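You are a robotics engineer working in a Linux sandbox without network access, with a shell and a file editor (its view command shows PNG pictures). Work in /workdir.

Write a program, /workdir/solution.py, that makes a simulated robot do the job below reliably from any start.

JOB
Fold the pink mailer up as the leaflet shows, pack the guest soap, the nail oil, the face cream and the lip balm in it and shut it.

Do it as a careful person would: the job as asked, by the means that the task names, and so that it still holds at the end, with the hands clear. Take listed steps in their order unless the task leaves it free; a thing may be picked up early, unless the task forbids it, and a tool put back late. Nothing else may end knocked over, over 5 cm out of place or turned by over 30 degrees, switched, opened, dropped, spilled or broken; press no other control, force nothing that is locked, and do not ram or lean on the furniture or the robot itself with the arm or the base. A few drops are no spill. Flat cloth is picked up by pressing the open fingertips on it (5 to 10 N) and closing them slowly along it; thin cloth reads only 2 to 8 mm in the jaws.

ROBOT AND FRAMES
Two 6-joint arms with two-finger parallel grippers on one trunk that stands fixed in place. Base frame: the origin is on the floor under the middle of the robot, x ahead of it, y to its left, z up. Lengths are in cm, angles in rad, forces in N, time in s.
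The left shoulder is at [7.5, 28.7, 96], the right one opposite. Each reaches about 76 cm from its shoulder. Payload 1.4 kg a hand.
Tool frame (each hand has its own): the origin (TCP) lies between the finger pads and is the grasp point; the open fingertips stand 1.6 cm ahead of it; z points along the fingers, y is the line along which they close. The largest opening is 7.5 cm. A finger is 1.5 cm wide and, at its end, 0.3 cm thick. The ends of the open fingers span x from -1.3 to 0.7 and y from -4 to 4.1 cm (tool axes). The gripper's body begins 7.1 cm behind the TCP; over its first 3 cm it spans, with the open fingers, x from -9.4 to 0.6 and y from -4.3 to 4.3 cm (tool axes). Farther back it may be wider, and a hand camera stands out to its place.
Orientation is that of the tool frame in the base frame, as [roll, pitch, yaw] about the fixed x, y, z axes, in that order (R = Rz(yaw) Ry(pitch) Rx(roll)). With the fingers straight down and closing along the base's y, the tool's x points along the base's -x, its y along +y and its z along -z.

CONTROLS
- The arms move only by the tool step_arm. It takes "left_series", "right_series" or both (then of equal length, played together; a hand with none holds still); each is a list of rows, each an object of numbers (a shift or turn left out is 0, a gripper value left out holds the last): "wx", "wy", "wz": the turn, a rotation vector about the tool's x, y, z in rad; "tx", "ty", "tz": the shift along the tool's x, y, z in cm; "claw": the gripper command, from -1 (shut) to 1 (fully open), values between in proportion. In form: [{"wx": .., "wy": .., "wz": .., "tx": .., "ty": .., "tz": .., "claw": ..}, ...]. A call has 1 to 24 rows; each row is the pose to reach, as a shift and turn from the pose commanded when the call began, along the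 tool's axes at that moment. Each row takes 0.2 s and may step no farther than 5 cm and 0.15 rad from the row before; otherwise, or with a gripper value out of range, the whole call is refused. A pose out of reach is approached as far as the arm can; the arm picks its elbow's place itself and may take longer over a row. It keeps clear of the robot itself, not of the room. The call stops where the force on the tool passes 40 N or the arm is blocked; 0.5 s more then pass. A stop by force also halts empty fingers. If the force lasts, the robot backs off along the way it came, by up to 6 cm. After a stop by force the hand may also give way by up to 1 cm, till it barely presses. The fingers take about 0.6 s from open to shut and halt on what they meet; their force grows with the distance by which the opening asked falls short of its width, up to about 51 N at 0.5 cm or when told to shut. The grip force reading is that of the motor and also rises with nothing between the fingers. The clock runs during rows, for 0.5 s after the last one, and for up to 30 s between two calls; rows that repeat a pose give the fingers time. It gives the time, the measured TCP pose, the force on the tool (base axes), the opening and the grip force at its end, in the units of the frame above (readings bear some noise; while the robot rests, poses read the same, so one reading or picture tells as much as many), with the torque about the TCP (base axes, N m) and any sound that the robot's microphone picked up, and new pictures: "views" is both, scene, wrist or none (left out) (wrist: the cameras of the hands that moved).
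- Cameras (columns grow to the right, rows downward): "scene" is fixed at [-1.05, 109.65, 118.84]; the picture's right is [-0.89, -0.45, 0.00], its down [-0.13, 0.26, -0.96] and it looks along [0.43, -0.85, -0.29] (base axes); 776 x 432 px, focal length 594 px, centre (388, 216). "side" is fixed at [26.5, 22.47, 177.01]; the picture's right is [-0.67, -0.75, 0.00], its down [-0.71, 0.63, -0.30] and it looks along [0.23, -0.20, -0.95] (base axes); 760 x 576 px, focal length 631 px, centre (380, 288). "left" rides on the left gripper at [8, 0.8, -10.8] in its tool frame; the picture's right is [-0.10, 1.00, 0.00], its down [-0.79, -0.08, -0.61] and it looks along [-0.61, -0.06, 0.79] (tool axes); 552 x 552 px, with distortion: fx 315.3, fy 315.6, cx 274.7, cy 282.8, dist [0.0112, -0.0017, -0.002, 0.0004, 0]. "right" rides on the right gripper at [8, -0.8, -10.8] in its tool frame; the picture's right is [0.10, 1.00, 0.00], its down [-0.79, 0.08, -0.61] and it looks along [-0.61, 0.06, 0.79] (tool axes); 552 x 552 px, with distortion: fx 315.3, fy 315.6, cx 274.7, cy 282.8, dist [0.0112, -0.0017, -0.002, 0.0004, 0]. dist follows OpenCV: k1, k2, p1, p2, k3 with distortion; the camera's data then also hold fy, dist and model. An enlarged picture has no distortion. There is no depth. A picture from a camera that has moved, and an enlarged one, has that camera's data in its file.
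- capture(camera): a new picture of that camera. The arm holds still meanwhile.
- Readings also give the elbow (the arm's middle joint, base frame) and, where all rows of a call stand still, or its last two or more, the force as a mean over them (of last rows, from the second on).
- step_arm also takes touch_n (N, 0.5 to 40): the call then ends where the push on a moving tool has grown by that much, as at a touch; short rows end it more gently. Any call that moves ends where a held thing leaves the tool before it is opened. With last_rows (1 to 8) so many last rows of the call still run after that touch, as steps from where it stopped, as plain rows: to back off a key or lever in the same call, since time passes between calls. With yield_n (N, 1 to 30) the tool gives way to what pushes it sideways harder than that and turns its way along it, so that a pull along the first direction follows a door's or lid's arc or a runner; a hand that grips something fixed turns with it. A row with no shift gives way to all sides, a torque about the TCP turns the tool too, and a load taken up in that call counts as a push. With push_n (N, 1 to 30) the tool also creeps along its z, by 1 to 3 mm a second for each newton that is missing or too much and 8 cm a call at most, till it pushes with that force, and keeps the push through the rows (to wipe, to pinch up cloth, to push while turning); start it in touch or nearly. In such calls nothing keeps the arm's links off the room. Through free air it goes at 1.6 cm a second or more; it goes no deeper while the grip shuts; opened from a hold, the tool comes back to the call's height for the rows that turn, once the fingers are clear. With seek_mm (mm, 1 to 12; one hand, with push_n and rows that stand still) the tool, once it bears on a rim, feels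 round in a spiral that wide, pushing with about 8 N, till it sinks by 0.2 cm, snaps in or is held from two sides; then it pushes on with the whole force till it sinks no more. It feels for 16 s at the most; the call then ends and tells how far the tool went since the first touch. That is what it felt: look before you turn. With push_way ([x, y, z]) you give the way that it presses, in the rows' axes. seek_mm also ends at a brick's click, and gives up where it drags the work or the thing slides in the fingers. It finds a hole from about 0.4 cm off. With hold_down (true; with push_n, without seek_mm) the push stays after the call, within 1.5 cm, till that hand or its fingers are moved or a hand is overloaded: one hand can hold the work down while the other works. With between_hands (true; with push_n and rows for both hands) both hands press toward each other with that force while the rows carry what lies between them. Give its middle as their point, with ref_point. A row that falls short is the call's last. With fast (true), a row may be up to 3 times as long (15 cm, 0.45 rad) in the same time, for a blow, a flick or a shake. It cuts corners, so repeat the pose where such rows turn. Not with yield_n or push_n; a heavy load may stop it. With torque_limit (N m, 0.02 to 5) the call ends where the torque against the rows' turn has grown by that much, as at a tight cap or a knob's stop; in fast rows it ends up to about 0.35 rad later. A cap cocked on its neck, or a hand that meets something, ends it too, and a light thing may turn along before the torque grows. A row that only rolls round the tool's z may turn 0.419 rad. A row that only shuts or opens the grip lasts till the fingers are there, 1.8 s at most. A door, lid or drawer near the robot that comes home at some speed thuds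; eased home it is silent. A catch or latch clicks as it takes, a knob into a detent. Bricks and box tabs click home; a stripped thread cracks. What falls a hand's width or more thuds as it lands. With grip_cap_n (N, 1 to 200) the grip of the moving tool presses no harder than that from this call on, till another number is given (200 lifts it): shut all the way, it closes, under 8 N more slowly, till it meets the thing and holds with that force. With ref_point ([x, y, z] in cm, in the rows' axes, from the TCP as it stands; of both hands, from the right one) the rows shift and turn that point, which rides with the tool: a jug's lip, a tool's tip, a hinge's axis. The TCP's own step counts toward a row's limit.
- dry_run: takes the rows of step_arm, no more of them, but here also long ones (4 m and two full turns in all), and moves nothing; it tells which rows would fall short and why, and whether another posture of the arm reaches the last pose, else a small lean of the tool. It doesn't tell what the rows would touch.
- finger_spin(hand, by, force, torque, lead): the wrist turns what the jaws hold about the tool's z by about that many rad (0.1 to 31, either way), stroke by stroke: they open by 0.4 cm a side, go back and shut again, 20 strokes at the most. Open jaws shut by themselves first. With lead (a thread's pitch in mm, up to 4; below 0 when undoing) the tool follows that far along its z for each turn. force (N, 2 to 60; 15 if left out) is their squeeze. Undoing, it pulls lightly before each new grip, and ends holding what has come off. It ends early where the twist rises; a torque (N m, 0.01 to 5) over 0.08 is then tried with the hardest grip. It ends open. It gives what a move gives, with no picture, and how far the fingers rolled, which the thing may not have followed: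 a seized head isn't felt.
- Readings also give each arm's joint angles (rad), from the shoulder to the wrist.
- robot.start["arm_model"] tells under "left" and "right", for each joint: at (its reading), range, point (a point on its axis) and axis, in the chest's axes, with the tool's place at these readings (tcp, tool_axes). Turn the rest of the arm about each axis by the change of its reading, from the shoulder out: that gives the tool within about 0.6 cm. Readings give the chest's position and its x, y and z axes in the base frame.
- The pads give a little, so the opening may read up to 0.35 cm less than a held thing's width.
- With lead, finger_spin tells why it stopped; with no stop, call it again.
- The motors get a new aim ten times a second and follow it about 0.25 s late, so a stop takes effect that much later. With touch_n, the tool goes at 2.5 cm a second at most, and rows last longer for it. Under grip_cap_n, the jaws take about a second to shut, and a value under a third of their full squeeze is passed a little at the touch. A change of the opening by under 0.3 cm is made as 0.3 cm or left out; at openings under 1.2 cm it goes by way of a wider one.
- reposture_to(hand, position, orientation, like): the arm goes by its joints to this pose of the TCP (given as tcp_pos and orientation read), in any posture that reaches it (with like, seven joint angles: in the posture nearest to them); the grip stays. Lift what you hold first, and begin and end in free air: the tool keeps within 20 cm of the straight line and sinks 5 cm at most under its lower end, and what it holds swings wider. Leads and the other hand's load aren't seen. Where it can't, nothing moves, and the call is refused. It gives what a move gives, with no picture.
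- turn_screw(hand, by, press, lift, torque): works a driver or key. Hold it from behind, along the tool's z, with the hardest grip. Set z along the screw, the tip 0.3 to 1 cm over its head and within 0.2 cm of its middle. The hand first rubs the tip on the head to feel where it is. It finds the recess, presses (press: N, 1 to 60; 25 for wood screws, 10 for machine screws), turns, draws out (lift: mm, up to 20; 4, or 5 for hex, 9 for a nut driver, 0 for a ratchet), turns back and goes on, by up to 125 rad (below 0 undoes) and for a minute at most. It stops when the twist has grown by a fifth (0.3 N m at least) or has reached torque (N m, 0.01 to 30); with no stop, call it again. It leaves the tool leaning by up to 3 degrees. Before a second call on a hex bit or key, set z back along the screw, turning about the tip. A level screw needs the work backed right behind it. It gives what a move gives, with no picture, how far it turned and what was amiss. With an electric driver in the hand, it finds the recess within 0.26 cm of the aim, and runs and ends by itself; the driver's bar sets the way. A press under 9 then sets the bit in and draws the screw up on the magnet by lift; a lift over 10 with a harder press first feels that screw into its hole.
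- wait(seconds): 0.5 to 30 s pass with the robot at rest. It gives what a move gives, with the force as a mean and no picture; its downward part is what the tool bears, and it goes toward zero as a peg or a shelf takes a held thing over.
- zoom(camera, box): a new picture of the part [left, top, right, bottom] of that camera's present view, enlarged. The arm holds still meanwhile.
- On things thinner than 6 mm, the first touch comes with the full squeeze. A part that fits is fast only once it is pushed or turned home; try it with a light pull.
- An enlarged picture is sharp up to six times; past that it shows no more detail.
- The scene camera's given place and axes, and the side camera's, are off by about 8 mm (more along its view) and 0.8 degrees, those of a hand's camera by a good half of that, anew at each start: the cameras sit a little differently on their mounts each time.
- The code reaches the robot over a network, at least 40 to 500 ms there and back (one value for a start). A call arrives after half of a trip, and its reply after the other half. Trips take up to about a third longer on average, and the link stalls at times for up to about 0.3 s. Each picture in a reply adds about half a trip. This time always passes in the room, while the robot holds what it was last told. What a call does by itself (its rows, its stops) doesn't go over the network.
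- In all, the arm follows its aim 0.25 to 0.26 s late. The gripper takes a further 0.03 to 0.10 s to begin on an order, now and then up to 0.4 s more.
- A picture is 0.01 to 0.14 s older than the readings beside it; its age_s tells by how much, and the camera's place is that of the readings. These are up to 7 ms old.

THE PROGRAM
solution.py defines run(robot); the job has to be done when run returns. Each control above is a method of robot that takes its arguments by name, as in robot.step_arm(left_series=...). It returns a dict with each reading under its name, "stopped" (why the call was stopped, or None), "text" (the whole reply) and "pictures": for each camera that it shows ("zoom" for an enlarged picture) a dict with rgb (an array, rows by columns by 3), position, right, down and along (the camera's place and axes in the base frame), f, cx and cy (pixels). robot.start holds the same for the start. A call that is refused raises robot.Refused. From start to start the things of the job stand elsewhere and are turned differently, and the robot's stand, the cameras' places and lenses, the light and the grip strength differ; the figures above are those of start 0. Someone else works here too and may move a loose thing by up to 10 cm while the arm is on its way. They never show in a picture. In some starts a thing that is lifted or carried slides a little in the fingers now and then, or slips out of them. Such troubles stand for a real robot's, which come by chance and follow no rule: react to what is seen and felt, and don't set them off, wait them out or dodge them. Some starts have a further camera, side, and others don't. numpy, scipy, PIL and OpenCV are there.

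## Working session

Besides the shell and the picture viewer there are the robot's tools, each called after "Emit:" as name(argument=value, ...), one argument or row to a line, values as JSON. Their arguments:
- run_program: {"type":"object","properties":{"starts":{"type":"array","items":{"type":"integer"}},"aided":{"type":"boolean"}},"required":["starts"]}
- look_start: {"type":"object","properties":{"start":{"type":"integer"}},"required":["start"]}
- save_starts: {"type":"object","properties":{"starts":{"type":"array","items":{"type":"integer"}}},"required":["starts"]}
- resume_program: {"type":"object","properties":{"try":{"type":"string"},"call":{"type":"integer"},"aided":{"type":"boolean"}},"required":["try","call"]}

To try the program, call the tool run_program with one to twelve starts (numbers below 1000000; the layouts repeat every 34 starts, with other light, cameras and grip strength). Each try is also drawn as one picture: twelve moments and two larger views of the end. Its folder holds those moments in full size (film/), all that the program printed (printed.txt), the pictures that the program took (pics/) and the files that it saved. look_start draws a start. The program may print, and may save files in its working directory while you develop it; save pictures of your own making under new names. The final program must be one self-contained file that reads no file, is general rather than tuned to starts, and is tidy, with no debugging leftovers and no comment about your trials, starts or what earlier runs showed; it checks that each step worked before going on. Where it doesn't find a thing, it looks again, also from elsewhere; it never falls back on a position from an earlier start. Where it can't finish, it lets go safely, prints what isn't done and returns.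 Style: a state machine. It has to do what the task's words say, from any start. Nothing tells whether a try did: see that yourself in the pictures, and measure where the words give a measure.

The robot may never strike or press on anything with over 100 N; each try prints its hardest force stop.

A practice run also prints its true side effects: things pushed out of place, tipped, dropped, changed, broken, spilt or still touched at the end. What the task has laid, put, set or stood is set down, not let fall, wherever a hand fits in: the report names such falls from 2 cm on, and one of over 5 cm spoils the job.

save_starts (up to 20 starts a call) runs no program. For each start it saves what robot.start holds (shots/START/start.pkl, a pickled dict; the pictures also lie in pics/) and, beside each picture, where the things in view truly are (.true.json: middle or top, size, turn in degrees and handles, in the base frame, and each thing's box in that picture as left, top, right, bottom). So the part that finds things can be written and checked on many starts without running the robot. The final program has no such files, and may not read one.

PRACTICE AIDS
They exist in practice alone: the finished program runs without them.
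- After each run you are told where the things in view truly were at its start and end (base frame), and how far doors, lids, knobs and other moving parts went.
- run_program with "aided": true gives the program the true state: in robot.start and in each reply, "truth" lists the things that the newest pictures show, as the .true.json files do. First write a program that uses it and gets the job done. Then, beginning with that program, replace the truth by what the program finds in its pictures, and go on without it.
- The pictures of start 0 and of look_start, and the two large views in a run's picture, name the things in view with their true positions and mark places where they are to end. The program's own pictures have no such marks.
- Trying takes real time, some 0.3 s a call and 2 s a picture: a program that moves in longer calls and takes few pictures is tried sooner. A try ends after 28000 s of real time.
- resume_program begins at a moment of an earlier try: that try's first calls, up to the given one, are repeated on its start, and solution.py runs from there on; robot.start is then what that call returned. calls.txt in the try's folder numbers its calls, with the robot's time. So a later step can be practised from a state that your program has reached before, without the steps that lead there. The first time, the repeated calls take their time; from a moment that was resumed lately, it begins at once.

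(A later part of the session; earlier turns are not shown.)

Emit:
resume_program(
  try="062_start51",
  call=268,
  aided=true,
)

```text
start 51: the program ran to its end; ended at 893 s after 35 calls; force stops 2, the hardest at 40 N; side effects: none; picture: runs/070_start51/film.png
truly, at the start (base frame, cm): pink mailer middle [36.2, 28.8, 74.1], turned -60.0 degrees; guest soap middle [44.3, -20.1, 75.6], turned 117.0 degrees; pink mailer inside top [36.6, 29.0, 74.3], turned -60.0 degrees; nail oil middle [49.3, -8.1, 75.8], turned 117.0 degrees; face cream middle [40.3, -12.4, 75.9], turned 117.0 degrees; lip balm middle [53.3, -15.8, 75.4], turned 117.0 degrees; pink mailer front wall middle [28.9, 24.6, 74.1], turned to 0.0 degrees (shut 90.0, open 0.0); pink mailer right front ear middle [34.7, 14.7, 74.1], turned to -0.0 degrees (shut 90.0, open 0.0); pink mailer right outer wall middle [42.4, 18.2, 74.1], turned to -0.0 degrees (shut 90.0, open 0.0); pink mailer right wall top middle [44.0, 15.4, 74.1], turned to 0.0 degrees (shut 90.0, open 0.0); pink mailer left front ear middle [23.2, 34.6, 74.1], turned to -0.0 degrees (shut 90.0, open 0.0); pink mailer back wall middle [43.7, 33.1, 74.1], turned to -0.0 degrees (shut 90.0, open 0.0); pink mailer right inner wall middle [45.6, 12.6, 74.1], turned to 0.0 degrees (shut 90.0, open 0.0); pink mailer left outer wall middle [30.1, 39.4, 74.1], turned to -0.0 degrees (shut 90.0, open 0.0); pink mailer right back ear middle [49.3, 23.1, 74.1], turned to 0.0 degrees (shut 90.0, open 0.0); pink mailer left wall top middle [28.5, 42.2, 74.1], turned to 0.0 degrees (shut 90.0, open 0.0)
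truly, at the end (base frame, cm): pink mailer middle [33.8, 20.2, 74.2], turned -68.0 degrees; guest soap middle [44.3, -20.1, 75.6], turned 117.0 degrees; pink mailer inside top [34.2, 20.4, 74.3], turned -68.0 degrees; nail oil middle [49.3, -8.1, 75.8], turned 117.0 degrees; face cream middle [40.3, -12.4, 75.9], turned 117.0 degrees; lip balm middle [53.3, -15.8, 75.4], turned 117.0 degrees; pink mailer tuck flap middle [40.6, 22.9, 93.4], turned to 0.1 degrees (shut 90.0, open 0.0); pink mailer right lid wing middle [44.0, 13.2, 85.5], turned to 0.2 degrees (shut 90.0, open 0.0); pink mailer lid middle [40.2, 22.8, 85.4], turned to 6.0 degrees (shut 90.0, open 0.0); pink mailer right front ear middle [32.1, 7.2, 76.8], turned to -1.2 degrees (shut 90.0, open 0.0); pink mailer left lid wing middle [36.4, 32.3, 85.5], turned to 1.5 degrees (shut 90.0, open 0.0); pink mailer front wall middle [27.9, 17.9, 76.9], turned to 75.2 degrees (shut 90.0, open 0.0); pink mailer right back ear middle [43.7, 11.8, 76.9], turned to -1.2 degrees (shut 90.0, open 0.0); pink mailer back wall middle [39.5, 22.5, 77.0], turned to 80.7 degrees (shut 90.0, open 0.0); pink mailer right outer wall middle [38.3, 8.8, 74.2], turned to 0.1 degrees (shut 90.0, open 0.0); pink mailer right wall top middle [39.5, 5.8, 74.2], turned to -0.0 degrees (shut 90.0, open 0.0)
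truly, parts that move: pink mailer front wall turns from 90 (shut) to 0 (open) degrees: 0 at the start, -0.1 to 136.6 on the way, 75.2 at the end; pink mailer right front ear turns from 90 (shut) to 0 (open) degrees: -0 at the start, -3.9 to 0.1 on the way, -1.2 at the end; pink mailer right outer wall turns from 90 (shut) to 0 (open) degrees: -0 at the start, -0.1 to 1 on the way, 0.1 at the end; pink mailer right wall top turns from 90 (shut) to 0 (open) degrees: 0 at the start, 0 to 0.3 on the way, -0 at the end; pink mailer left front ear turns from 90 (shut) to 0 (open) degrees: -0 at the start, -3.9 to 0.2 on the way, -1.2 at the end; pink mailer back wall turns from 90 (shut) to 0 (open) degrees: -0 at the start, -0 to 80.7 on the way, 80.7 at the end; pink mailer right inner wall turns from 90 (shut) to 0 (open) degrees: 0 at the start, 0 to 0.3 on the way, 0 at the end; pink mailer left outer wall turns from 90 (shut) to 0 (open) degrees: -0 at the start, -15.3 to 0.7 on the way, -0.5 at the end
stopped at fold_ears
```

```bash
cd /workdir; python dev/sum.py 069 51; python dev/sum.py 070 51
```

```text
== 069_start51
front [l-0.17 @98] T:108 left lost card; > 114  (38 27 -19) front=46
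front [l-0.15 @114] > 131  front=68 ERR back-5
turning_page [l-0.18 @131] > 149  front=53 back=33
front [l-0.33 @149] > 167  front=80
back [r-0.67 @167] > 186  back=78
END 186 558.0 clicks 0 cpu 31 {'left': array([0.27
== 070_start51
> 272  (35 20 21) front=76 back=27 lid=4 ERR  (-0.65 -0.39 -0.1)
setting_down [l-0.01 @272] > 283  lbe=7 ERR lbe+7
back [l-0.54 @283] > 303  back=81
END 303 892.7 clicks 0 cpu 15 {'left': array([0.27
```

```bash
cd /workdir; cat src/i_pack.py src/c_wares.py; grep -h "TROUBLE" runs/05[457]_*/log.txt runs/062*/log.txt | sed 's/TROUBLE [0-9]* //' | cut -c1-90 | sort | uniq -c | sort -rn | head -30
```

```text
# ---------------------------------------------------------------- packing

GENTLY, FIRMLY = 8.0, 200.0  # N in a grip
RELEASE = 1.0  # how far the fingers open to let go


@dataclasses.dataclass
class Grips:
    """Ways to take a good: the tool's poses in its frame, the widths in the jaws, and their merits for each hand."""
    poses: np.ndarray
    widths: np.ndarray
    merits: dict


def goods_gaps(goods, balls, radii):
    return np.min([(good.distance(balls) - radii).min(-1) for good in goods] + [np.full(balls.shape[:-2], 9.0)], 0)


def putting_in(mailer, random, good, grips, packed):
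    """The cartons are set down across the middle of the box, the jars at its ends. Each way has its spot and its grip."""
    chosen = random.choice(np.flatnonzero(np.isfinite(np.max(list(grips.merits.values()), 0))), 40000)
    either, turned = random.choice([-1, 1], (2, len(chosen)))
    if good.round:
        u, v = random.uniform(-0.7, 1.3, len(chosen)), either * random.uniform(5.0, 5.5, len(chosen))
        yaws = random.normal(90 * turned, 12) * DEG - np.arctan2(grips.poses[chosen, 0, 1], -grips.poses[chosen, 1, 1])
    else:
        u, v = either * random.uniform(1.2, 2.6, len(chosen)) + 0.2, random.uniform(-0.15, 0.15, len(chosen))
        yaws = random.normal(90 * turned, 3) * DEG
    spots = shift(u, v, CARD) @ turn(EZ, yaws)
    rims = apply(spots, good.rim() * [1, 1, 0])
    fits = (rims[..., 0].min(1) > -3.8) & (goods_gaps(packed, rims, 0) > 0.6)
    stroke = Stroke(mailer, random, fits.sum(), held=False, behind=0.0, pace=0.6)
    stroke.spots, stroke.grips = spots[fits], chosen[fits]
    stroke.suits = {hand: merits[stroke.grips] for hand, merits in grips.merits.items()}
    tilt, widths = stroke.between(0, 14 * DEG), grips.widths[stroke.grips]
    poses = shift(u[fits], v[fits], CARD + 1.7 * tilt) @ turn(EY, -tilt) @ turn(EZ, yaws[fits]) @ grips.poses[stroke.grips]
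    stroke.costs += tilt / 2
    for height, spread in ((7.3, 0), (3.5, 0), (0, 0), (0, RELEASE), (3.5, RELEASE), (7.3, RELEASE)):
        stroke.add(pose=shift(-0.2 * max(height - 3.5, 0), 0, height) @ poses, opening=widths + spread)
    stroke.gaps = np.minimum(stroke.gaps, 3 * goods_gaps(packed, hand_balls(poses, widths + RELEASE), HAND_BALLS[:, 3]))
    return stroke


class Packer:
    """Finds the goods and puts them in the box."""

    def __init__(self, bench):
        self.bench, self.rig, self.goods = bench, bench.rig, list_goods()

    def outside(self, good):
        """The other goods that are known to lie outside the box."""
        return [other for other in self.goods if other is not good and other.pose is not None and not other.packed]

    def in_box(self, places):
        return panel_at(apply(inv(self.bench.mailer.pose), places)) == NAMES.index('base')

    def foot(self, places):
        """The height of what a good would stand on at these places."""
        return np.where(self.in_box(places), CARD, np.where(self.rig.room.free[grid_cells(places)], 0.0, BOARD))

    def haunts(self, good):
        """Where to look for a good: where it was, on the board, in the box, and then ever farther around."""
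        room, box = self.rig.room, self.bench.mailer.pose[:3, 3]
        first = room.board if good.pose is None else good.pose[:3, 3]
        others = GRID[24:70:15, 20:115:15][room.depth[24:70:15, 20:115:15] > 0]
        return [first, box, (first + box) / 2, room.board, *others[np.argsort(np.linalg.norm(others - first, axis=1))]]

    def sight(self, good, view, near, radius):
        """Where a view shows a good, and how well; off the table or on tall things, it is something else."""
        pose, match = good.find(view, near, radius, self.foot, self.rig.random)
        return pose, match * (0 <= self.rig.room.heights[grid_cells(pose[:3, 3])] < 8)

    def locate(self, good):
        """Looks until two views agree on where a good lies; other goods that show are noted too."""
        rig, bench = self.rig, self.bench
        for enough, target in itertools.product((0.82, 0.68), self.haunts(good)):
            hand = 'right' if target[1] < 10 else 'left'
            bench.park(OTHER[hand])
            with contextlib.suppress(Trouble):
                rig.face(hand, target, 29, bench.shapes(hand))
                view = rig.view(hand)
                found = {other: self.sight(other, view, target, 19) for other in self.goods if not other.packed}
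                for other, (pose, match) in found.items():
                    if match > enough:
                        other.pose = pose
                pose, match = found[good]
                if match > enough - 0.15:
                    rig.face(hand, pose[:3, 3], 21, bench.shapes(hand))
                    pose, match = self.sight(good, rig.view(hand), pose[:3, 3], 2)
                    if match > enough:
                        good.pose = pose
                        return rig.room.set_heights(rig.room.heights, [good, *self.outside(good)])
        raise Trouble(f'the {good.name} is not to be seen')

    def grips(self, good, count=1200):
        """Grips with the pads on a good's sides, rated for where it lies."""
        random = self.rig.random
        quarter, pitch = random.integers(0, 4, count), random.uniform(-56, 35, count)
        heading = 90 * quarter + good.round * random.uniform(0, 90, count)
        poses = turn(EZ, heading * DEG) @ hand_pose(spot(-0.15 - pitch / 70, 0, 0.45), 0, 0, pitch)
        merits = {}
        for hand, arm in self.rig.arms.items():
            q = arm.model.joints(shift(z=[0, 5.5]) @ (good.pose @ poses)[:, None])
            balls = np.nan_to_num(arm_balls(arm.model, q, WIDE))
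            room = np.minimum(np.where(BEHIND_TIP < 9, balls[..., 2] - BALL_RADII - TABLE + 1, self.rig.room.gaps(balls) + 1).min(-1), self.rig.room.body_gap(balls))
            things = goods_gaps([self.bench.mailer, *self.outside(good)], balls, BALL_RADII)
            merits[hand] = worth([(ease(q, 0.6).min(1) - 0.04) / 0.2, room.min(1) / 1.5, (things.min(1) - 0.3) / 1.5])
        return Grips(poses, np.array(good.size)[1 - quarter % 2], merits)

    def take(self, good, hand, grip, width):
        """Takes a good and lifts it, after a last look from just above."""
        rig, arm = self.rig, self.rig.arms[hand]
        self.bench.park(OTHER[hand])
        rig.travel(hand, arm.model.joints(shift(z=5.5) @ good.pose @ grip), WIDE, self.bench.shapes(hand))
        pose, match = self.sight(good, rig.view(hand), good.pose[:3, 3], 2)
        change = as_six(inv(good.pose) @ pose)
        change[5] = 0 if good.round else wrap(2 * change[5]) / 2
        if match < 0.55 or np.linalg.norm(change * [1, 1, 0, 0, 0, 5]) > 1.5:
            raise Trouble(f'the {good.name} has been moved')
        good.pose = good.pose @ nudge(change)
        self.bench.follow(hand, shift(z=[5, 4, 3, 2.2, 1.4, 0.7, 0.2, 0, 0]) @ good.pose @ grip, WIDE)
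        rig.grip(hand, 0.0, GENTLY)
        arm.load = apply(inv(grip), np.r_[good.rim(), good.rim() * [1, 1, 0]])
        self.check_hold(good, hand, width)
        self.bench.follow(hand, shift(z=[0.4, 1, 2, 3, 4, 5, 5.5]) @ good.pose @ grip, 0.0)
        self.check_hold(good, hand, width)

    def check_hold(self, good, hand, width):
        if abs(self.rig.arms[hand].jaws - width + 0.1) > 0.5:
            raise Trouble(f'the {good.name} is not in the {hand} hand')

    def set_down(self, hand, down, up):
        """Lowers what a hand holds along some poses, lets go of it and rises along others; tells whether it was still there."""
        arm = self.rig.arms[hand]
        self.bench.follow(hand, np.r_[down, shift(z=[-0.2, -0.2]) @ down[-1]], 0.0)
        width, arm.load = arm.jaws, None
        self.rig.grip(hand, min(width + RELEASE, WIDE), GENTLY)
        self.bench.follow(hand, up, arm.opening)
        self.rig.grip(hand, min(arm.opening + 0.4, WIDE), FIRMLY)
        return width > 1

    def put_at(self, good, hand, grip, pose):
        """Sets a good down on the table or the board."""
        heights = np.r_[5.5:0:-0.7, 0]
        self.rig.travel(hand, self.rig.arms[hand].model.joints(shift(z=5.5) @ pose @ grip), 0.0, self.bench.shapes(hand))
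        self.set_down(hand, shift(z=heights) @ pose @ grip, shift(z=heights[::-1]) @ pose @ grip)
        good.pose = pose

    @contextlib.contextmanager
    def holding(self, good, hand, grip, width):
        """Takes a good; on any trouble, it is put back if the hand still has it."""
        arm = self.rig.arms[hand]
        try:
            self.take(good, hand, grip, width)
            yield
        except Trouble:
            if arm.load is not None and arm.jaws > 1 and tip_of(arm.pose)[2] > TABLE + 3:
                self.put_at(good, hand, grip, good.pose)
            elif arm.load is not None:
                self.set_down(hand, shift(z=[0.2]) @ arm.pose, shift(z=np.arange(1.0, 7)) @ arm.pose)
            raise

    def relay(self, good, grips):
        """Sets a good down on the bare table where both hands can take it in many ways."""
        room, random = self.rig.room, self.rig.random
        hand = max(SIDE, key=lambda hand: grips.merits[hand].max())
        best = grips.merits[hand].argmax()
        places = random.uniform([28, -30, -np.pi], [52, 5, np.pi], (3000, 3))
        poses = on_table(places)
        q = self.rig.arms[hand].model.joints(shift(z=[0, 5.5]) @ (poses @ grips.poses[best])[:, None])
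        balls = np.nan_to_num(arm_balls(self.rig.arms[hand].model, q, WIDE))
        things = [self.bench.mailer, *self.outside(good)]
        gaps = np.min([room.gaps(balls).min(-1) + 1, room.body_gap(balls), goods_gaps(things, balls, BALL_RADII)], 0).min(1)
        bare = (room.near[(5, *grid_cells(places))] <= 0) * (room.depth[grid_cells(places)] - 5)
        scores = worth([ease(q).min(1) / 0.3, gaps / 1.5, bare, goods_gaps(things, poses[:, None, :3, 3], 4) / 6]) + grips.merits[hand][best]
        if not np.isfinite(scores.max()):
            raise Trouble(f'the {good.name} is out of reach')
        with self.holding(good, hand, grips.poses[best], grips.widths[best]):
            self.put_at(good, hand, grips.poses[best], poses[np.argmax(scores - np.linalg.norm(places[:, :2] - [44, -12], axis=1) / 40)])

    def pack(self, good):
        """Puts a good in the box, or first brings the two to where that can be done."""
        bench = self.bench
        self.locate(good)
        if self.in_box(good.pose[None, :3, 3])[0]:
            good.pose, good.packed = inv(bench.mailer.pose) @ good.pose, True
            return
        grips = self.grips(good)
        if not np.isfinite(list(grips.merits.values())).any():
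            raise Trouble(f'the {good.name} is out of reach')
        stroke = putting_in(bench.mailer, self.rig.random, good, grips, [other for other in self.goods if other.packed])
        before, plan = bench.mailer, bench.prepare(stroke, -1.3)
        if plan is not None:
            grip = stroke.grips[plan.way]
            down, up = (bench.placed([stroke.leg(plan.way, k) for k in keys])[0] for keys in ((1, 2), (4, 5)))
            with self.holding(good, plan.hand, grips.poses[grip], grips.widths[grip]):
                bench.approach(plan.hand, bench.mailer.pose @ stroke.keys[0].pose[None, plan.way], 0.0)
                bench.confirm(plan.hand)
                self.check_hold(good, plan.hand, grips.widths[grip])
                good.packed = self.set_down(plan.hand, down, up)
            good.pose = stroke.spots[plan.way] if good.packed else bench.mailer.pose @ stroke.spots[plan.way]
            self.rig.room.set_heights(self.rig.room.heights, self.outside(good))
        elif bench.mailer is before:
            self.relay(good, grips)


# ---------------------------------------------------------------- the goods

BOARD = 0.6
GLARE = 190  # the brightness from which on a glossy top loses its tint


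@dataclasses.dataclass(eq=False)
class Good:
    """A thing to pack, and the tints of its top. The pose is that of its foot; once packed, in the mailer's frame."""
    name: str
    size: tuple
    red: tuple
    blue: tuple
    pose: np.ndarray = None
    packed: bool = False

    @property
    def round(self):
        return self.size[0] == self.size[1]

    def rim(self, margin=0.0):
        """Points around the top, so far outside it."""
        angles = np.arange(7.5, 360, 15) * DEG
        ring = np.c_[np.cos(angles), np.sin(angles)]
        ring = ring if self.round else ring / np.abs(ring).max(1, keepdims=True)
        return np.c_[ring * (np.array(self.size[:2]) / 2 + margin), np.full(len(ring), self.size[2])]

    def beside(self, points):
        """How far points are from the good when seen from above."""
        level = np.abs(apply(inv(self.pose), points)[..., :2])
        return np.linalg.norm(level, axis=-1) - self.size[0] / 2 if self.round else (level - np.array(self.size[:2]) / 2).max(-1)

    def distance(self, points):
        return np.maximum(self.beside(points), points[..., 2] - self.pose[2, 3] - self.size[2])

    def tinted(self, colours):
        red, blue = (np.log((colours[..., k] + 2) / (colours[..., 1] + 2)) for k in (0, 2))
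        return (red > self.red[0]) & (red < self.red[1]) & (blue > self.blue[0]) & (blue < self.blue[1])

    def match(self, view, poses):
        """For each pose, how well the view shows the good's tint and the edge of its top or foot there, from 0 to 1."""
        def colours(margin, level):
            return sample(view.smooth, view.project(apply(poses, self.rim(margin) * [1, 1, level]))[0])

        def edges(level):
            inner, outer = colours(-0.22, level), colours(0.22, level)
            step = np.minimum(np.abs(np.log((inner + 5) / (outer + 5))).max(-1) / 0.25, 1)
            return (0.2 + 0.8 * step * (outer.max(-1) > 70)) * (self.tinted(inner) | (inner.min(-1) > GLARE))

        near = apply(inv(poses), view.pose[None, :3, 3])[:, 0, :2] @ self.rim()[:, :2].T > 0
        tint = self.tinted(colours(-0.5, 1)).mean(-1) + (near * self.tinted(colours(0, 0.5))).mean(-1)
        return np.minimum(tint / 0.6, 1) * np.maximum(edges(1), 0.8 * near * edges(0)).mean(-1)

    def find(self, view, near, radius, foot, random):
        """The pose within a radius at which the view shows the good best, and its match; `foot` gives the ground's height."""
        pixels = np.argwhere((self.tinted(view.smooth) & ~view.hidden)[::3, ::3])[:, ::-1] * 3
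        points = view.on_level(pixels, TABLE + BOARD + self.size[2])
        points = np.r_[points[np.linalg.norm((points - near)[:, :2], axis=1) < radius], [near]]
        places = np.resize(points[:, :2], (np.clip(len(points), 4000, 30000), 2))
        places = np.c_[places, random.uniform(0, np.pi, len(places))]
        for spread in (0.5, 0.3, 0.15, 0):
            matches = self.match(view, shift(z=foot(places)) @ on_table(places))
            best = places[np.argsort(-matches)[:1 if spread > 0.2 else 20]].mean(0)
            places = best + random.normal(0, [spread, spread, spread / 3], (600, 3))
        return shift(z=foot(places)[0]) @ on_table(best), matches.max()


def list_goods():
    return [Good('guest soap', (5.4, 3.4, 2.0), (-0.7, -0.11), (-0.5, 0.02)),
            Good('nail oil', (5.6, 2.4, 2.4), (-0.7, 0.03), (0.15, 0.8)),
            Good('face cream', (3.6, 3.6, 2.6), (-0.09, 0.12), (-0.16, 0.13)),
            Good('lip balm', (3.4, 3.4, 1.7), (0.0, 0.55), (-4.0, -0.58))]
    107 the hands cannot get at the mailer
     67 the right hand has lost the card
     22 the left hand has lost the card
     22 a move was cut short: out of reach
     18 the right hand has missed the card
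     14 the face cream is out of reach
      4 the left hand has missed the card
      3 a move was cut short: stopped in row 13 (right hand): the arm was blocked; the commanded p
      2 the left hand cannot look there
      2 the face cream has been moved
      1 the nail oil is not in the right hand
      1 the nail oil has been moved
      1 the mailer is not to be seen
      1 the lip balm is not in the right hand
      1 the left arm cannot reach
      1 the guest soap is not in the right hand
      1 the guest soap has been moved
      1 a move was cut short: stopped in row 2 (left hand): the force on the tool passed its limit
      1 a move was cut short: stopped in row 11 (right hand): the arm was blocked (hand on somethi
      1 a move was cut short: stopped in row 11 (left hand): the force on the tool passed its limi
```

```bash
cd /workdir && for f in $(grep -l "is not in the" runs/0[56]*/log.txt); do echo == $f; grep -B8 -A8 "is not in the" $f | cut -c1-260; done; echo; grep -h "PACKED" runs/062*/log.txt | head -8
```

```text
== runs/055_start17/log.txt
  LOCATE 774 nail oil [49.5 -8.3 74.6] yaw 117 | true [49.7 -8.3 75.8] yaw 117.0 tilt 0 ['oil 1.00', 'cream 1.00', 'balm 0.99', 'oil 1.00']
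      . 777 r err [-0.2  0.  -0.1] F [-0.4 -0.   0.5] jaw 7.5 
      . 779 r err [-0.2 -0.1 -0.5] F [-0.1  0.2  1.1] jaw 5.55 
  TAKE 779 right [49.7,-8.2,75.3] up[-3,-2,9] cam[-8,-4,-3] nail oil [49.6 -8.2 74.6] yaw 117 | true [49.7 -8.3 75.8] yaw 117.0 tilt 0 ['oil 0.99'] jaws 5.55 F 7.9
   [call 780 ] heard: thud
     confirm 783 r (-0.03 -0.07 0.2) agree 1438>1445 sh0.93 true (0.05 0.05 -0.2)
      . 784 r err [-0.2 -0.1 -0.4] F [-0.5 -0.4  1.6] jaw 0.03 
      . 786 r err [-0.  -0.1 -0.3] F [-0.2 -0.   0.9] jaw 1.02 
TROUBLE 787 the nail oil is not in the right hand
  LOOK 792 2336s n2 sh0.84 cpu1 (33.45 10.73 18.4)   
       err (-0.00 0.06 -0.4) 
-- pack nail oil
  LOCATE 801 nail oil [36.8 -3.9 74. ] yaw 116 | true [36.4 -3.7 75.2] yaw 117.0 tilt 90 ['oil 0.43', 'cream 1.00', 'balm 1.00', 'oil 1.00', 'cream 0.68', 'balm 0.00', 'oil 1.00']
      . 804 l err [0.  0.1 0.1] F [-0.1 -0.  -0. ] jaw 7.5 
      . 806 l err [-0.   0.2 -0.8] F [-0.4 -0.5  1.8] jaw 2.37 
  TAKE 806 left [36.0,-3.9,74.5] up[0,0,10] cam[-5,9,0] nail oil [36.1 -4.  74. ] yaw 118 | true [36.4 -3.7 75.2] yaw 117.0 tilt 90 ['oil 1.00'] jaws 2.37 F 6.8
     confirm 808 l (0.23 -0.08 0.1) agree 1458>1478 sh0.90 true (-0.04 0.04 0.2)
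== runs/055_start8/log.txt
  LOOK 499 1553s n2 sh0.92 cpu4 (37.10 11.50 -3.7)  front=91 back=90 lfe=90 lbe=85 lo=89 lt=93 li=86 rfe=82 rbe=90 ro=88 rt=93 ri=86 
       err (0.09 0.04 0.3) rfe=-8
-- pack guest soap
  LOCATE 504 guest soap [ 61.1 -20.   74.6] yaw 58 | true [ 60.9 -20.1  75.6] yaw -123.0 tilt 0 ['soap 1.00', 'oil 1.00', 'cream 1.00', 'balm 0.99', 'soap 1.00']
      . 507 r err [0.1 0.  0.1] F [ 0.8  0.1 -1.1] jaw 7.46 
  TAKE 508 right [61.3,-20.1,75.3] up[-4,3,9] cam[-7,5,-5] guest soap [ 61.1 -19.9  74.6] yaw 57 | true [ 60.9 -20.1  75.6] yaw -123.0 tilt 0 ['soap 0.98'] jaws 0.0 F 19.1
      . 509 r err [-0.   0.1 -0. ] F [-0.2  0.1  0.3] jaw 0.0 
      . 511 r err [-0.2 -0.2 -0.6] F [-0.3  0.4  1. ] jaw 0.99 
TROUBLE 512 the guest soap is not in the right hand
  LOOK 516 1598s n2 sh0.89 cpu1 (37.20 11.47 -3.9)   
       err (0.19 0.02 0.5) 
-- pack guest soap
  LOCATE 521 guest soap [ 55.4 -18.   74.6] yaw 61 | true [ 55.3 -18.   75.6] yaw -118.0 tilt 0 ['soap 0.99', 'oil 1.00', 'cream 1.00', 'balm 1.00', 'soap 0.99']
      . 524 r err [-0.1 -0.   0.1] F [-0.1 -0.1  0.3] jaw 7.49 
      . 526 r err [-0.3 -0.1 -0.8] F [-0.2 -0.   1.7] jaw 5.38 
  TAKE 526 right [55.7,-18.1,75.3] up[-3,2,9] cam[-8,4,-4] guest soap [ 55.5 -18.   74.6] yaw 63 | true [ 55.3 -18.   75.6] yaw -118.0 tilt 0 ['soap 1.00'] jaws 5.38 F 10.1
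     confirm 528 r (-0.13 -0.11 0.1) agree 1037>1052 sh0.94 true (0.19 -0.01 0.1)
== runs/062_start44/log.txt
      . 404 r err [ 0.  -0.1 -0.4] F [-0.1 -0.1  0.7] jaw 4.5 
  PACKED 405 face cream [1.3 5.3 0.3] yaw -136
-- pack lip balm
  LOCATE 409 lip balm [ 45.8 -23.   74.6] yaw 131 | true [ 45.7 -22.9  75.4] yaw 3.0 tilt 0 ['balm 1.00', 'balm 0.95']
      . 412 r err [-0.2 -0.  -0.2] F [-0.2 -0.1  1.1] jaw 7.49 
  TAKE 413 right [45.7,-23.1,75.2] up[-1,-2,10] cam[-5,-9,-2] lip balm [ 45.7 -23.1  74.6] yaw 131 | true [ 45.7 -22.9  75.4] yaw 3.0 tilt 0 ['balm 1.00'] jaws 0.0 F 0.1
      . 414 r err [-0.2  0.1 -0.1] F [-0.1 -0.1  0.8] jaw 0.0 
      . 416 r err [-0.3 -0.  -0.1] F [-0.1 -0.2  0.8] jaw 0.99 
TROUBLE 417 the lip balm is not in the right hand
  LOOK 421 1275s n2 sh0.80 cpu1 (35.39 8.04 0.2)   
       err (0.07 0.09 0.3) 
-- pack lip balm
  LOCATE 426 lip balm [ 52.9 -21.8  74.6] yaw 108 | true [ 52.8 -21.8  75.4] yaw 3.0 tilt 0 ['balm 0.97', 'balm 1.00']
      . 429 r err [ 0.  0. -0.] F [ 0.2 -0.2 -0.1] jaw 7.49 
      . 431 r err [-0.2  0.1 -0.3] F [ 0.  -0.2  0.6] jaw 3.33 
  TAKE 431 right [53.1,-21.7,75.1] up[0,-1,10] cam[-2,-10,-1] lip balm [ 53.1 -21.7  74.6] yaw 108 | true [ 52.8 -21.8  75.4] yaw 3.0 tilt 0 ['balm 1.00'] jaws 3.33 F 6.5
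     confirm 433 r (-0.05 0.00 -0.2) agree 1503>1502 sh0.90 true (0.11 0.05 -0.0)

  PACKED 389 guest soap [ 1.5 -0.1  0.3] yaw 94
  PACKED 420 nail oil [-2.2  0.1  0.3] yaw 91
  PACKED 437 face cream [ 0.8 -5.3  0.3] yaw -43
  PACKED 455 lip balm [1.2 5.3 0.3] yaw 92
  PACKED 474 guest soap [1.4 0.1 0.3] yaw 88
  PACKED 506 nail oil [-2.1 -0.1  0.3] yaw -92
  PACKED 523 face cream [ 1.2 -5.3  0.3] yaw 47
  PACKED 561 lip balm [1.3 5.3 0.3] yaw 152
```

```bash
cd /workdir && wc -l src/*.py && cat mk.sh
```

```text
   210 src/a_base.py
   167 src/b_box.py
   354 src/c_vision.py
    74 src/c_wares.py
   122 src/d_room.py
   250 src/e_rig.py
   584 src/f_strokes.py
   155 src/g_plan.py
   293 src/h_bench.py
   206 src/i_pack.py
   204 src/j_job.py
  2619 total
#!/bin/bash
cd /workdir; cat src/[a-j]_*.py dev/dbg.py "$@" > solution.py
```

```bash
cd /workdir && cat src/i_pack.py
```

```text
# ---------------------------------------------------------------- packing

GENTLY, FIRMLY = 8.0, 200.0  # N in a grip
RELEASE = 1.0  # how far the fingers open to let go


@dataclasses.dataclass
class Grips:
    """Ways to take a good: the tool's poses in its frame, the widths in the jaws, and their merits for each hand."""
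    poses: np.ndarray
    widths: np.ndarray
    merits: dict


def goods_gaps(goods, balls, radii):
    return np.min([(good.distance(balls) - radii).min(-1) for good in goods] + [np.full(balls.shape[:-2], 9.0)], 0)


def putting_in(mailer, random, good, grips, packed):
    """The cartons are set down across the middle of the box, the jars at its ends. Each way has its spot and its grip."""
    chosen = random.choice(np.flatnonzero(np.isfinite(np.max(list(grips.merits.values()), 0))), 40000)
    either, turned = random.choice([-1, 1], (2, len(chosen)))
    if good.round:
        u, v = random.uniform(-0.7, 1.3, len(chosen)), either * random.uniform(5.0, 5.5, len(chosen))
        yaws = random.normal(90 * turned, 12) * DEG - np.arctan2(grips.poses[chosen, 0, 1], -grips.poses[chosen, 1, 1])
    else:
        u, v = either * random.uniform(1.2, 2.6, len(chosen)) + 0.2, random.uniform(-0.15, 0.15, len(chosen))
        yaws = random.normal(90 * turned, 3) * DEG
    spots = shift(u, v, CARD) @ turn(EZ, yaws)
    rims = apply(spots, good.rim() * [1, 1, 0])
    fits = (rims[..., 0].min(1) > -3.8) & (goods_gaps(packed, rims, 0) > 0.6)
    stroke = Stroke(mailer, random, fits.sum(), held=False, behind=0.0, pace=0.6)
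    stroke.spots, stroke.grips = spots[fits], chosen[fits]
    stroke.suits = {hand: merits[stroke.grips] for hand, merits in grips.merits.items()}
    tilt, widths = stroke.between(0, 14 * DEG), grips.widths[stroke.grips]
    poses = shift(u[fits], v[fits], CARD + 1.7 * tilt) @ turn(EY, -tilt) @ turn(EZ, yaws[fits]) @ grips.poses[stroke.grips]
    stroke.costs += tilt / 2
    for height, spread in ((7.3, 0), (3.5, 0), (0, 0), (0, RELEASE), (3.5, RELEASE), (7.3, RELEASE)):
        stroke.add(pose=shift(-0.2 * max(height - 3.5, 0), 0, height) @ poses, opening=widths + spread)
    stroke.gaps = np.minimum(stroke.gaps, 3 * goods_gaps(packed, hand_balls(poses, widths + RELEASE), HAND_BALLS[:, 3]))
    return stroke


class Packer:
    """Finds the goods and puts them in the box."""

    def __init__(self, bench):
        self.bench, self.rig, self.goods = bench, bench.rig, list_goods()

    def outside(self, good):
        """The other goods that are known to lie outside the box."""
        return [other for other in self.goods if other is not good and other.pose is not None and not other.packed]

    def in_box(self, places):
        return panel_at(apply(inv(self.bench.mailer.pose), places)) == NAMES.index('base')

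    def foot(self, places):
        """The height of what a good would stand on at these places."""
        return np.where(self.in_box(places), CARD, np.where(self.rig.room.free[grid_cells(places)], 0.0, BOARD))

    def haunts(self, good):
        """Where to look for a good: where it was, on the board, in the box, and then ever farther around."""
        room, box = self.rig.room, self.bench.mailer.pose[:3, 3]
        first = room.board if good.pose is None else good.pose[:3, 3]
        others = GRID[24:70:15, 20:115:15][room.depth[24:70:15, 20:115:15] > 0]
        return [first, box, (first + box) / 2, room.board, *others[np.argsort(np.linalg.norm(others - first, axis=1))]]

    def sight(self, good, view, near, radius):
        """Where a view shows a good, and how well; off the table or on tall things, it is something else."""
        pose, match = good.find(view, near, radius, self.foot, self.rig.random)
        return pose, match * (0 <= self.rig.room.heights[grid_cells(pose[:3, 3])] < 8)

    def locate(self, good):
        """Looks until two views agree on where a good lies; other goods that show are noted too."""
        rig, bench = self.rig, self.bench
        for enough, target in itertools.product((0.82, 0.68), self.haunts(good)):
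            hand = 'right' if target[1] < 10 else 'left'
            bench.park(OTHER[hand])
            with contextlib.suppress(Trouble):
                rig.face(hand, target, 29, bench.shapes(hand))
                view = rig.view(hand)
                found = {other: self.sight(other, view, target, 19) for other in self.goods if not other.packed}
                for other, (pose, match) in found.items():
                    if match > enough:
                        other.pose = pose
                pose, match = found[good]
                if match > enough - 0.15:
                    rig.face(hand, pose[:3, 3], 21, bench.shapes(hand))
                    pose, match = self.sight(good, rig.view(hand), pose[:3, 3], 2)
                    if match > enough:
                        good.pose = pose
                        return rig.room.set_heights(rig.room.heights, [good, *self.outside(good)])
        raise Trouble(f'the {good.name} is not to be seen')

    def grips(self, good, count=1200):
        """Grips with the pads on a good's sides, rated for where it lies."""
        random = self.rig.random
        quarter, pitch = random.integers(0, 4, count), random.uniform(-56, 35, count)
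        heading = 90 * quarter + good.round * random.uniform(0, 90, count)
        poses = turn(EZ, heading * DEG) @ hand_pose(spot(-0.15 - pitch / 70, 0, 0.45), 0, 0, pitch)
        merits = {}
        for hand, arm in self.rig.arms.items():
            q = arm.model.joints(shift(z=[0, 5.5]) @ (good.pose @ poses)[:, None])
            balls = np.nan_to_num(arm_balls(arm.model, q, WIDE))
            room = np.minimum(np.where(BEHIND_TIP < 9, balls[..., 2] - BALL_RADII - TABLE + 1, self.rig.room.gaps(balls) + 1).min(-1), self.rig.room.body_gap(balls))
            things = goods_gaps([self.bench.mailer, *self.outside(good)], balls, BALL_RADII)
            merits[hand] = worth([(ease(q, 0.6).min(1) - 0.04) / 0.2, room.min(1) / 1.5, (things.min(1) - 0.3) / 1.5])
        return Grips(poses, np.array(good.size)[1 - quarter % 2], merits)

    def take(self, good, hand, grip, width):
        """Takes a good and lifts it, after a last look from just above."""
        rig, arm = self.rig, self.rig.arms[hand]
        self.bench.park(OTHER[hand])
        rig.travel(hand, arm.model.joints(shift(z=5.5) @ good.pose @ grip), WIDE, self.bench.shapes(hand))
        pose, match = self.sight(good, rig.view(hand), good.pose[:3, 3], 2)
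        change = as_six(inv(good.pose) @ pose)
        change[5] = 0 if good.round else wrap(2 * change[5]) / 2
        if match < 0.55 or np.linalg.norm(change * [1, 1, 0, 0, 0, 5]) > 1.5:
            raise Trouble(f'the {good.name} has been moved')
        good.pose = good.pose @ nudge(change)
        self.bench.follow(hand, shift(z=[5, 4, 3, 2.2, 1.4, 0.7, 0.2, 0, 0]) @ good.pose @ grip, WIDE)
        rig.grip(hand, 0.0, GENTLY)
        arm.load = apply(inv(grip), np.r_[good.rim(), good.rim() * [1, 1, 0]])
        self.check_hold(good, hand, width)
        self.bench.follow(hand, shift(z=[0.4, 1, 2, 3, 4, 5, 5.5]) @ good.pose @ grip, 0.0)
        self.check_hold(good, hand, width)

    def check_hold(self, good, hand, width):
        if abs(self.rig.arms[hand].jaws - width + 0.1) > 0.5:
            raise Trouble(f'the {good.name} is not in the {hand} hand')

    def set_down(self, hand, down, up):
        """Lowers what a hand holds along some poses, lets go of it and rises along others; tells whether it was still there."""
        arm = self.rig.arms[hand]
        self.bench.follow(hand, np.r_[down, shift(z=[-0.2, -0.2]) @ down[-1]], 0.0)
        width, arm.load = arm.jaws, None
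        self.rig.grip(hand, min(width + RELEASE, WIDE), GENTLY)
        self.bench.follow(hand, up, arm.opening)
        self.rig.grip(hand, min(arm.opening + 0.4, WIDE), FIRMLY)
        return width > 1

    def put_at(self, good, hand, grip, pose):
        """Sets a good down on the table or the board."""
        heights = np.r_[5.5:0:-0.7, 0]
        self.rig.travel(hand, self.rig.arms[hand].model.joints(shift(z=5.5) @ pose @ grip), 0.0, self.bench.shapes(hand))
        self.set_down(hand, shift(z=heights) @ pose @ grip, shift(z=heights[::-1]) @ pose @ grip)
        good.pose = pose

    @contextlib.contextmanager
    def holding(self, good, hand, grip, width):
        """Takes a good; on any trouble, it is put back if the hand still has it."""
        arm = self.rig.arms[hand]
        try:
            self.take(good, hand, grip, width)
            yield
        except Trouble:
            if arm.load is not None and arm.jaws > 1 and tip_of(arm.pose)[2] > TABLE + 3:
                self.put_at(good, hand, grip, good.pose)
            elif arm.load is not None:
                self.set_down(hand, shift(z=[0.2]) @ arm.pose, shift(z=np.arange(1.0, 7)) @ arm.pose)
            raise

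    def relay(self, good, grips):
        """Sets a good down on the bare table where both hands can take it in many ways."""
        room, random = self.rig.room, self.rig.random
        hand = max(SIDE, key=lambda hand: grips.merits[hand].max())
        best = grips.merits[hand].argmax()
        places = random.uniform([28, -30, -np.pi], [52, 5, np.pi], (3000, 3))
        poses = on_table(places)
        q = self.rig.arms[hand].model.joints(shift(z=[0, 5.5]) @ (poses @ grips.poses[best])[:, None])
        balls = np.nan_to_num(arm_balls(self.rig.arms[hand].model, q, WIDE))
        things = [self.bench.mailer, *self.outside(good)]
        gaps = np.min([room.gaps(balls).min(-1) + 1, room.body_gap(balls), goods_gaps(things, balls, BALL_RADII)], 0).min(1)
        bare = (room.near[(5, *grid_cells(places))] <= 0) * (room.depth[grid_cells(places)] - 5)
        scores = worth([ease(q).min(1) / 0.3, gaps / 1.5, bare, goods_gaps(things, poses[:, None, :3, 3], 4) / 6]) + grips.merits[hand][best]
        if not np.isfinite(scores.max()):
            raise Trouble(f'the {good.name} is out of reach')
        with self.holding(good, hand, grips.poses[best], grips.widths[best]):
            self.put_at(good, hand, grips.poses[best], poses[np.argmax(scores - np.linalg.norm(places[:, :2] - [44, -12], axis=1) / 40)])

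    def pack(self, good):
        """Puts a good in the box, or first brings the two to where that can be done."""
        bench = self.bench
        self.locate(good)
        if self.in_box(good.pose[None, :3, 3])[0]:
            good.pose, good.packed = inv(bench.mailer.pose) @ good.pose, True
            return
        grips = self.grips(good)
        if not np.isfinite(list(grips.merits.values())).any():
            raise Trouble(f'the {good.name} is out of reach')
        stroke = putting_in(bench.mailer, self.rig.random, good, grips, [other for other in self.goods if other.packed])
        before, plan = bench.mailer, bench.prepare(stroke, -1.3)
        if plan is not None:
            grip = stroke.grips[plan.way]
            down, up = (bench.placed([stroke.leg(plan.way, k) for k in keys])[0] for keys in ((1, 2), (4, 5)))
            with self.holding(good, plan.hand, grips.poses[grip], grips.widths[grip]):
                bench.approach(plan.hand, bench.mailer.pose @ stroke.keys[0].pose[None, plan.way], 0.0)
                bench.confirm(plan.hand)
                self.check_hold(good, plan.hand, grips.widths[grip])
                good.packed = self.set_down(plan.hand, down, up)
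            good.pose = stroke.spots[plan.way] if good.packed else bench.mailer.pose @ stroke.spots[plan.way]
            self.rig.room.set_heights(self.rig.room.heights, self.outside(good))
        elif bench.mailer is before:
            self.relay(good, grips)
```

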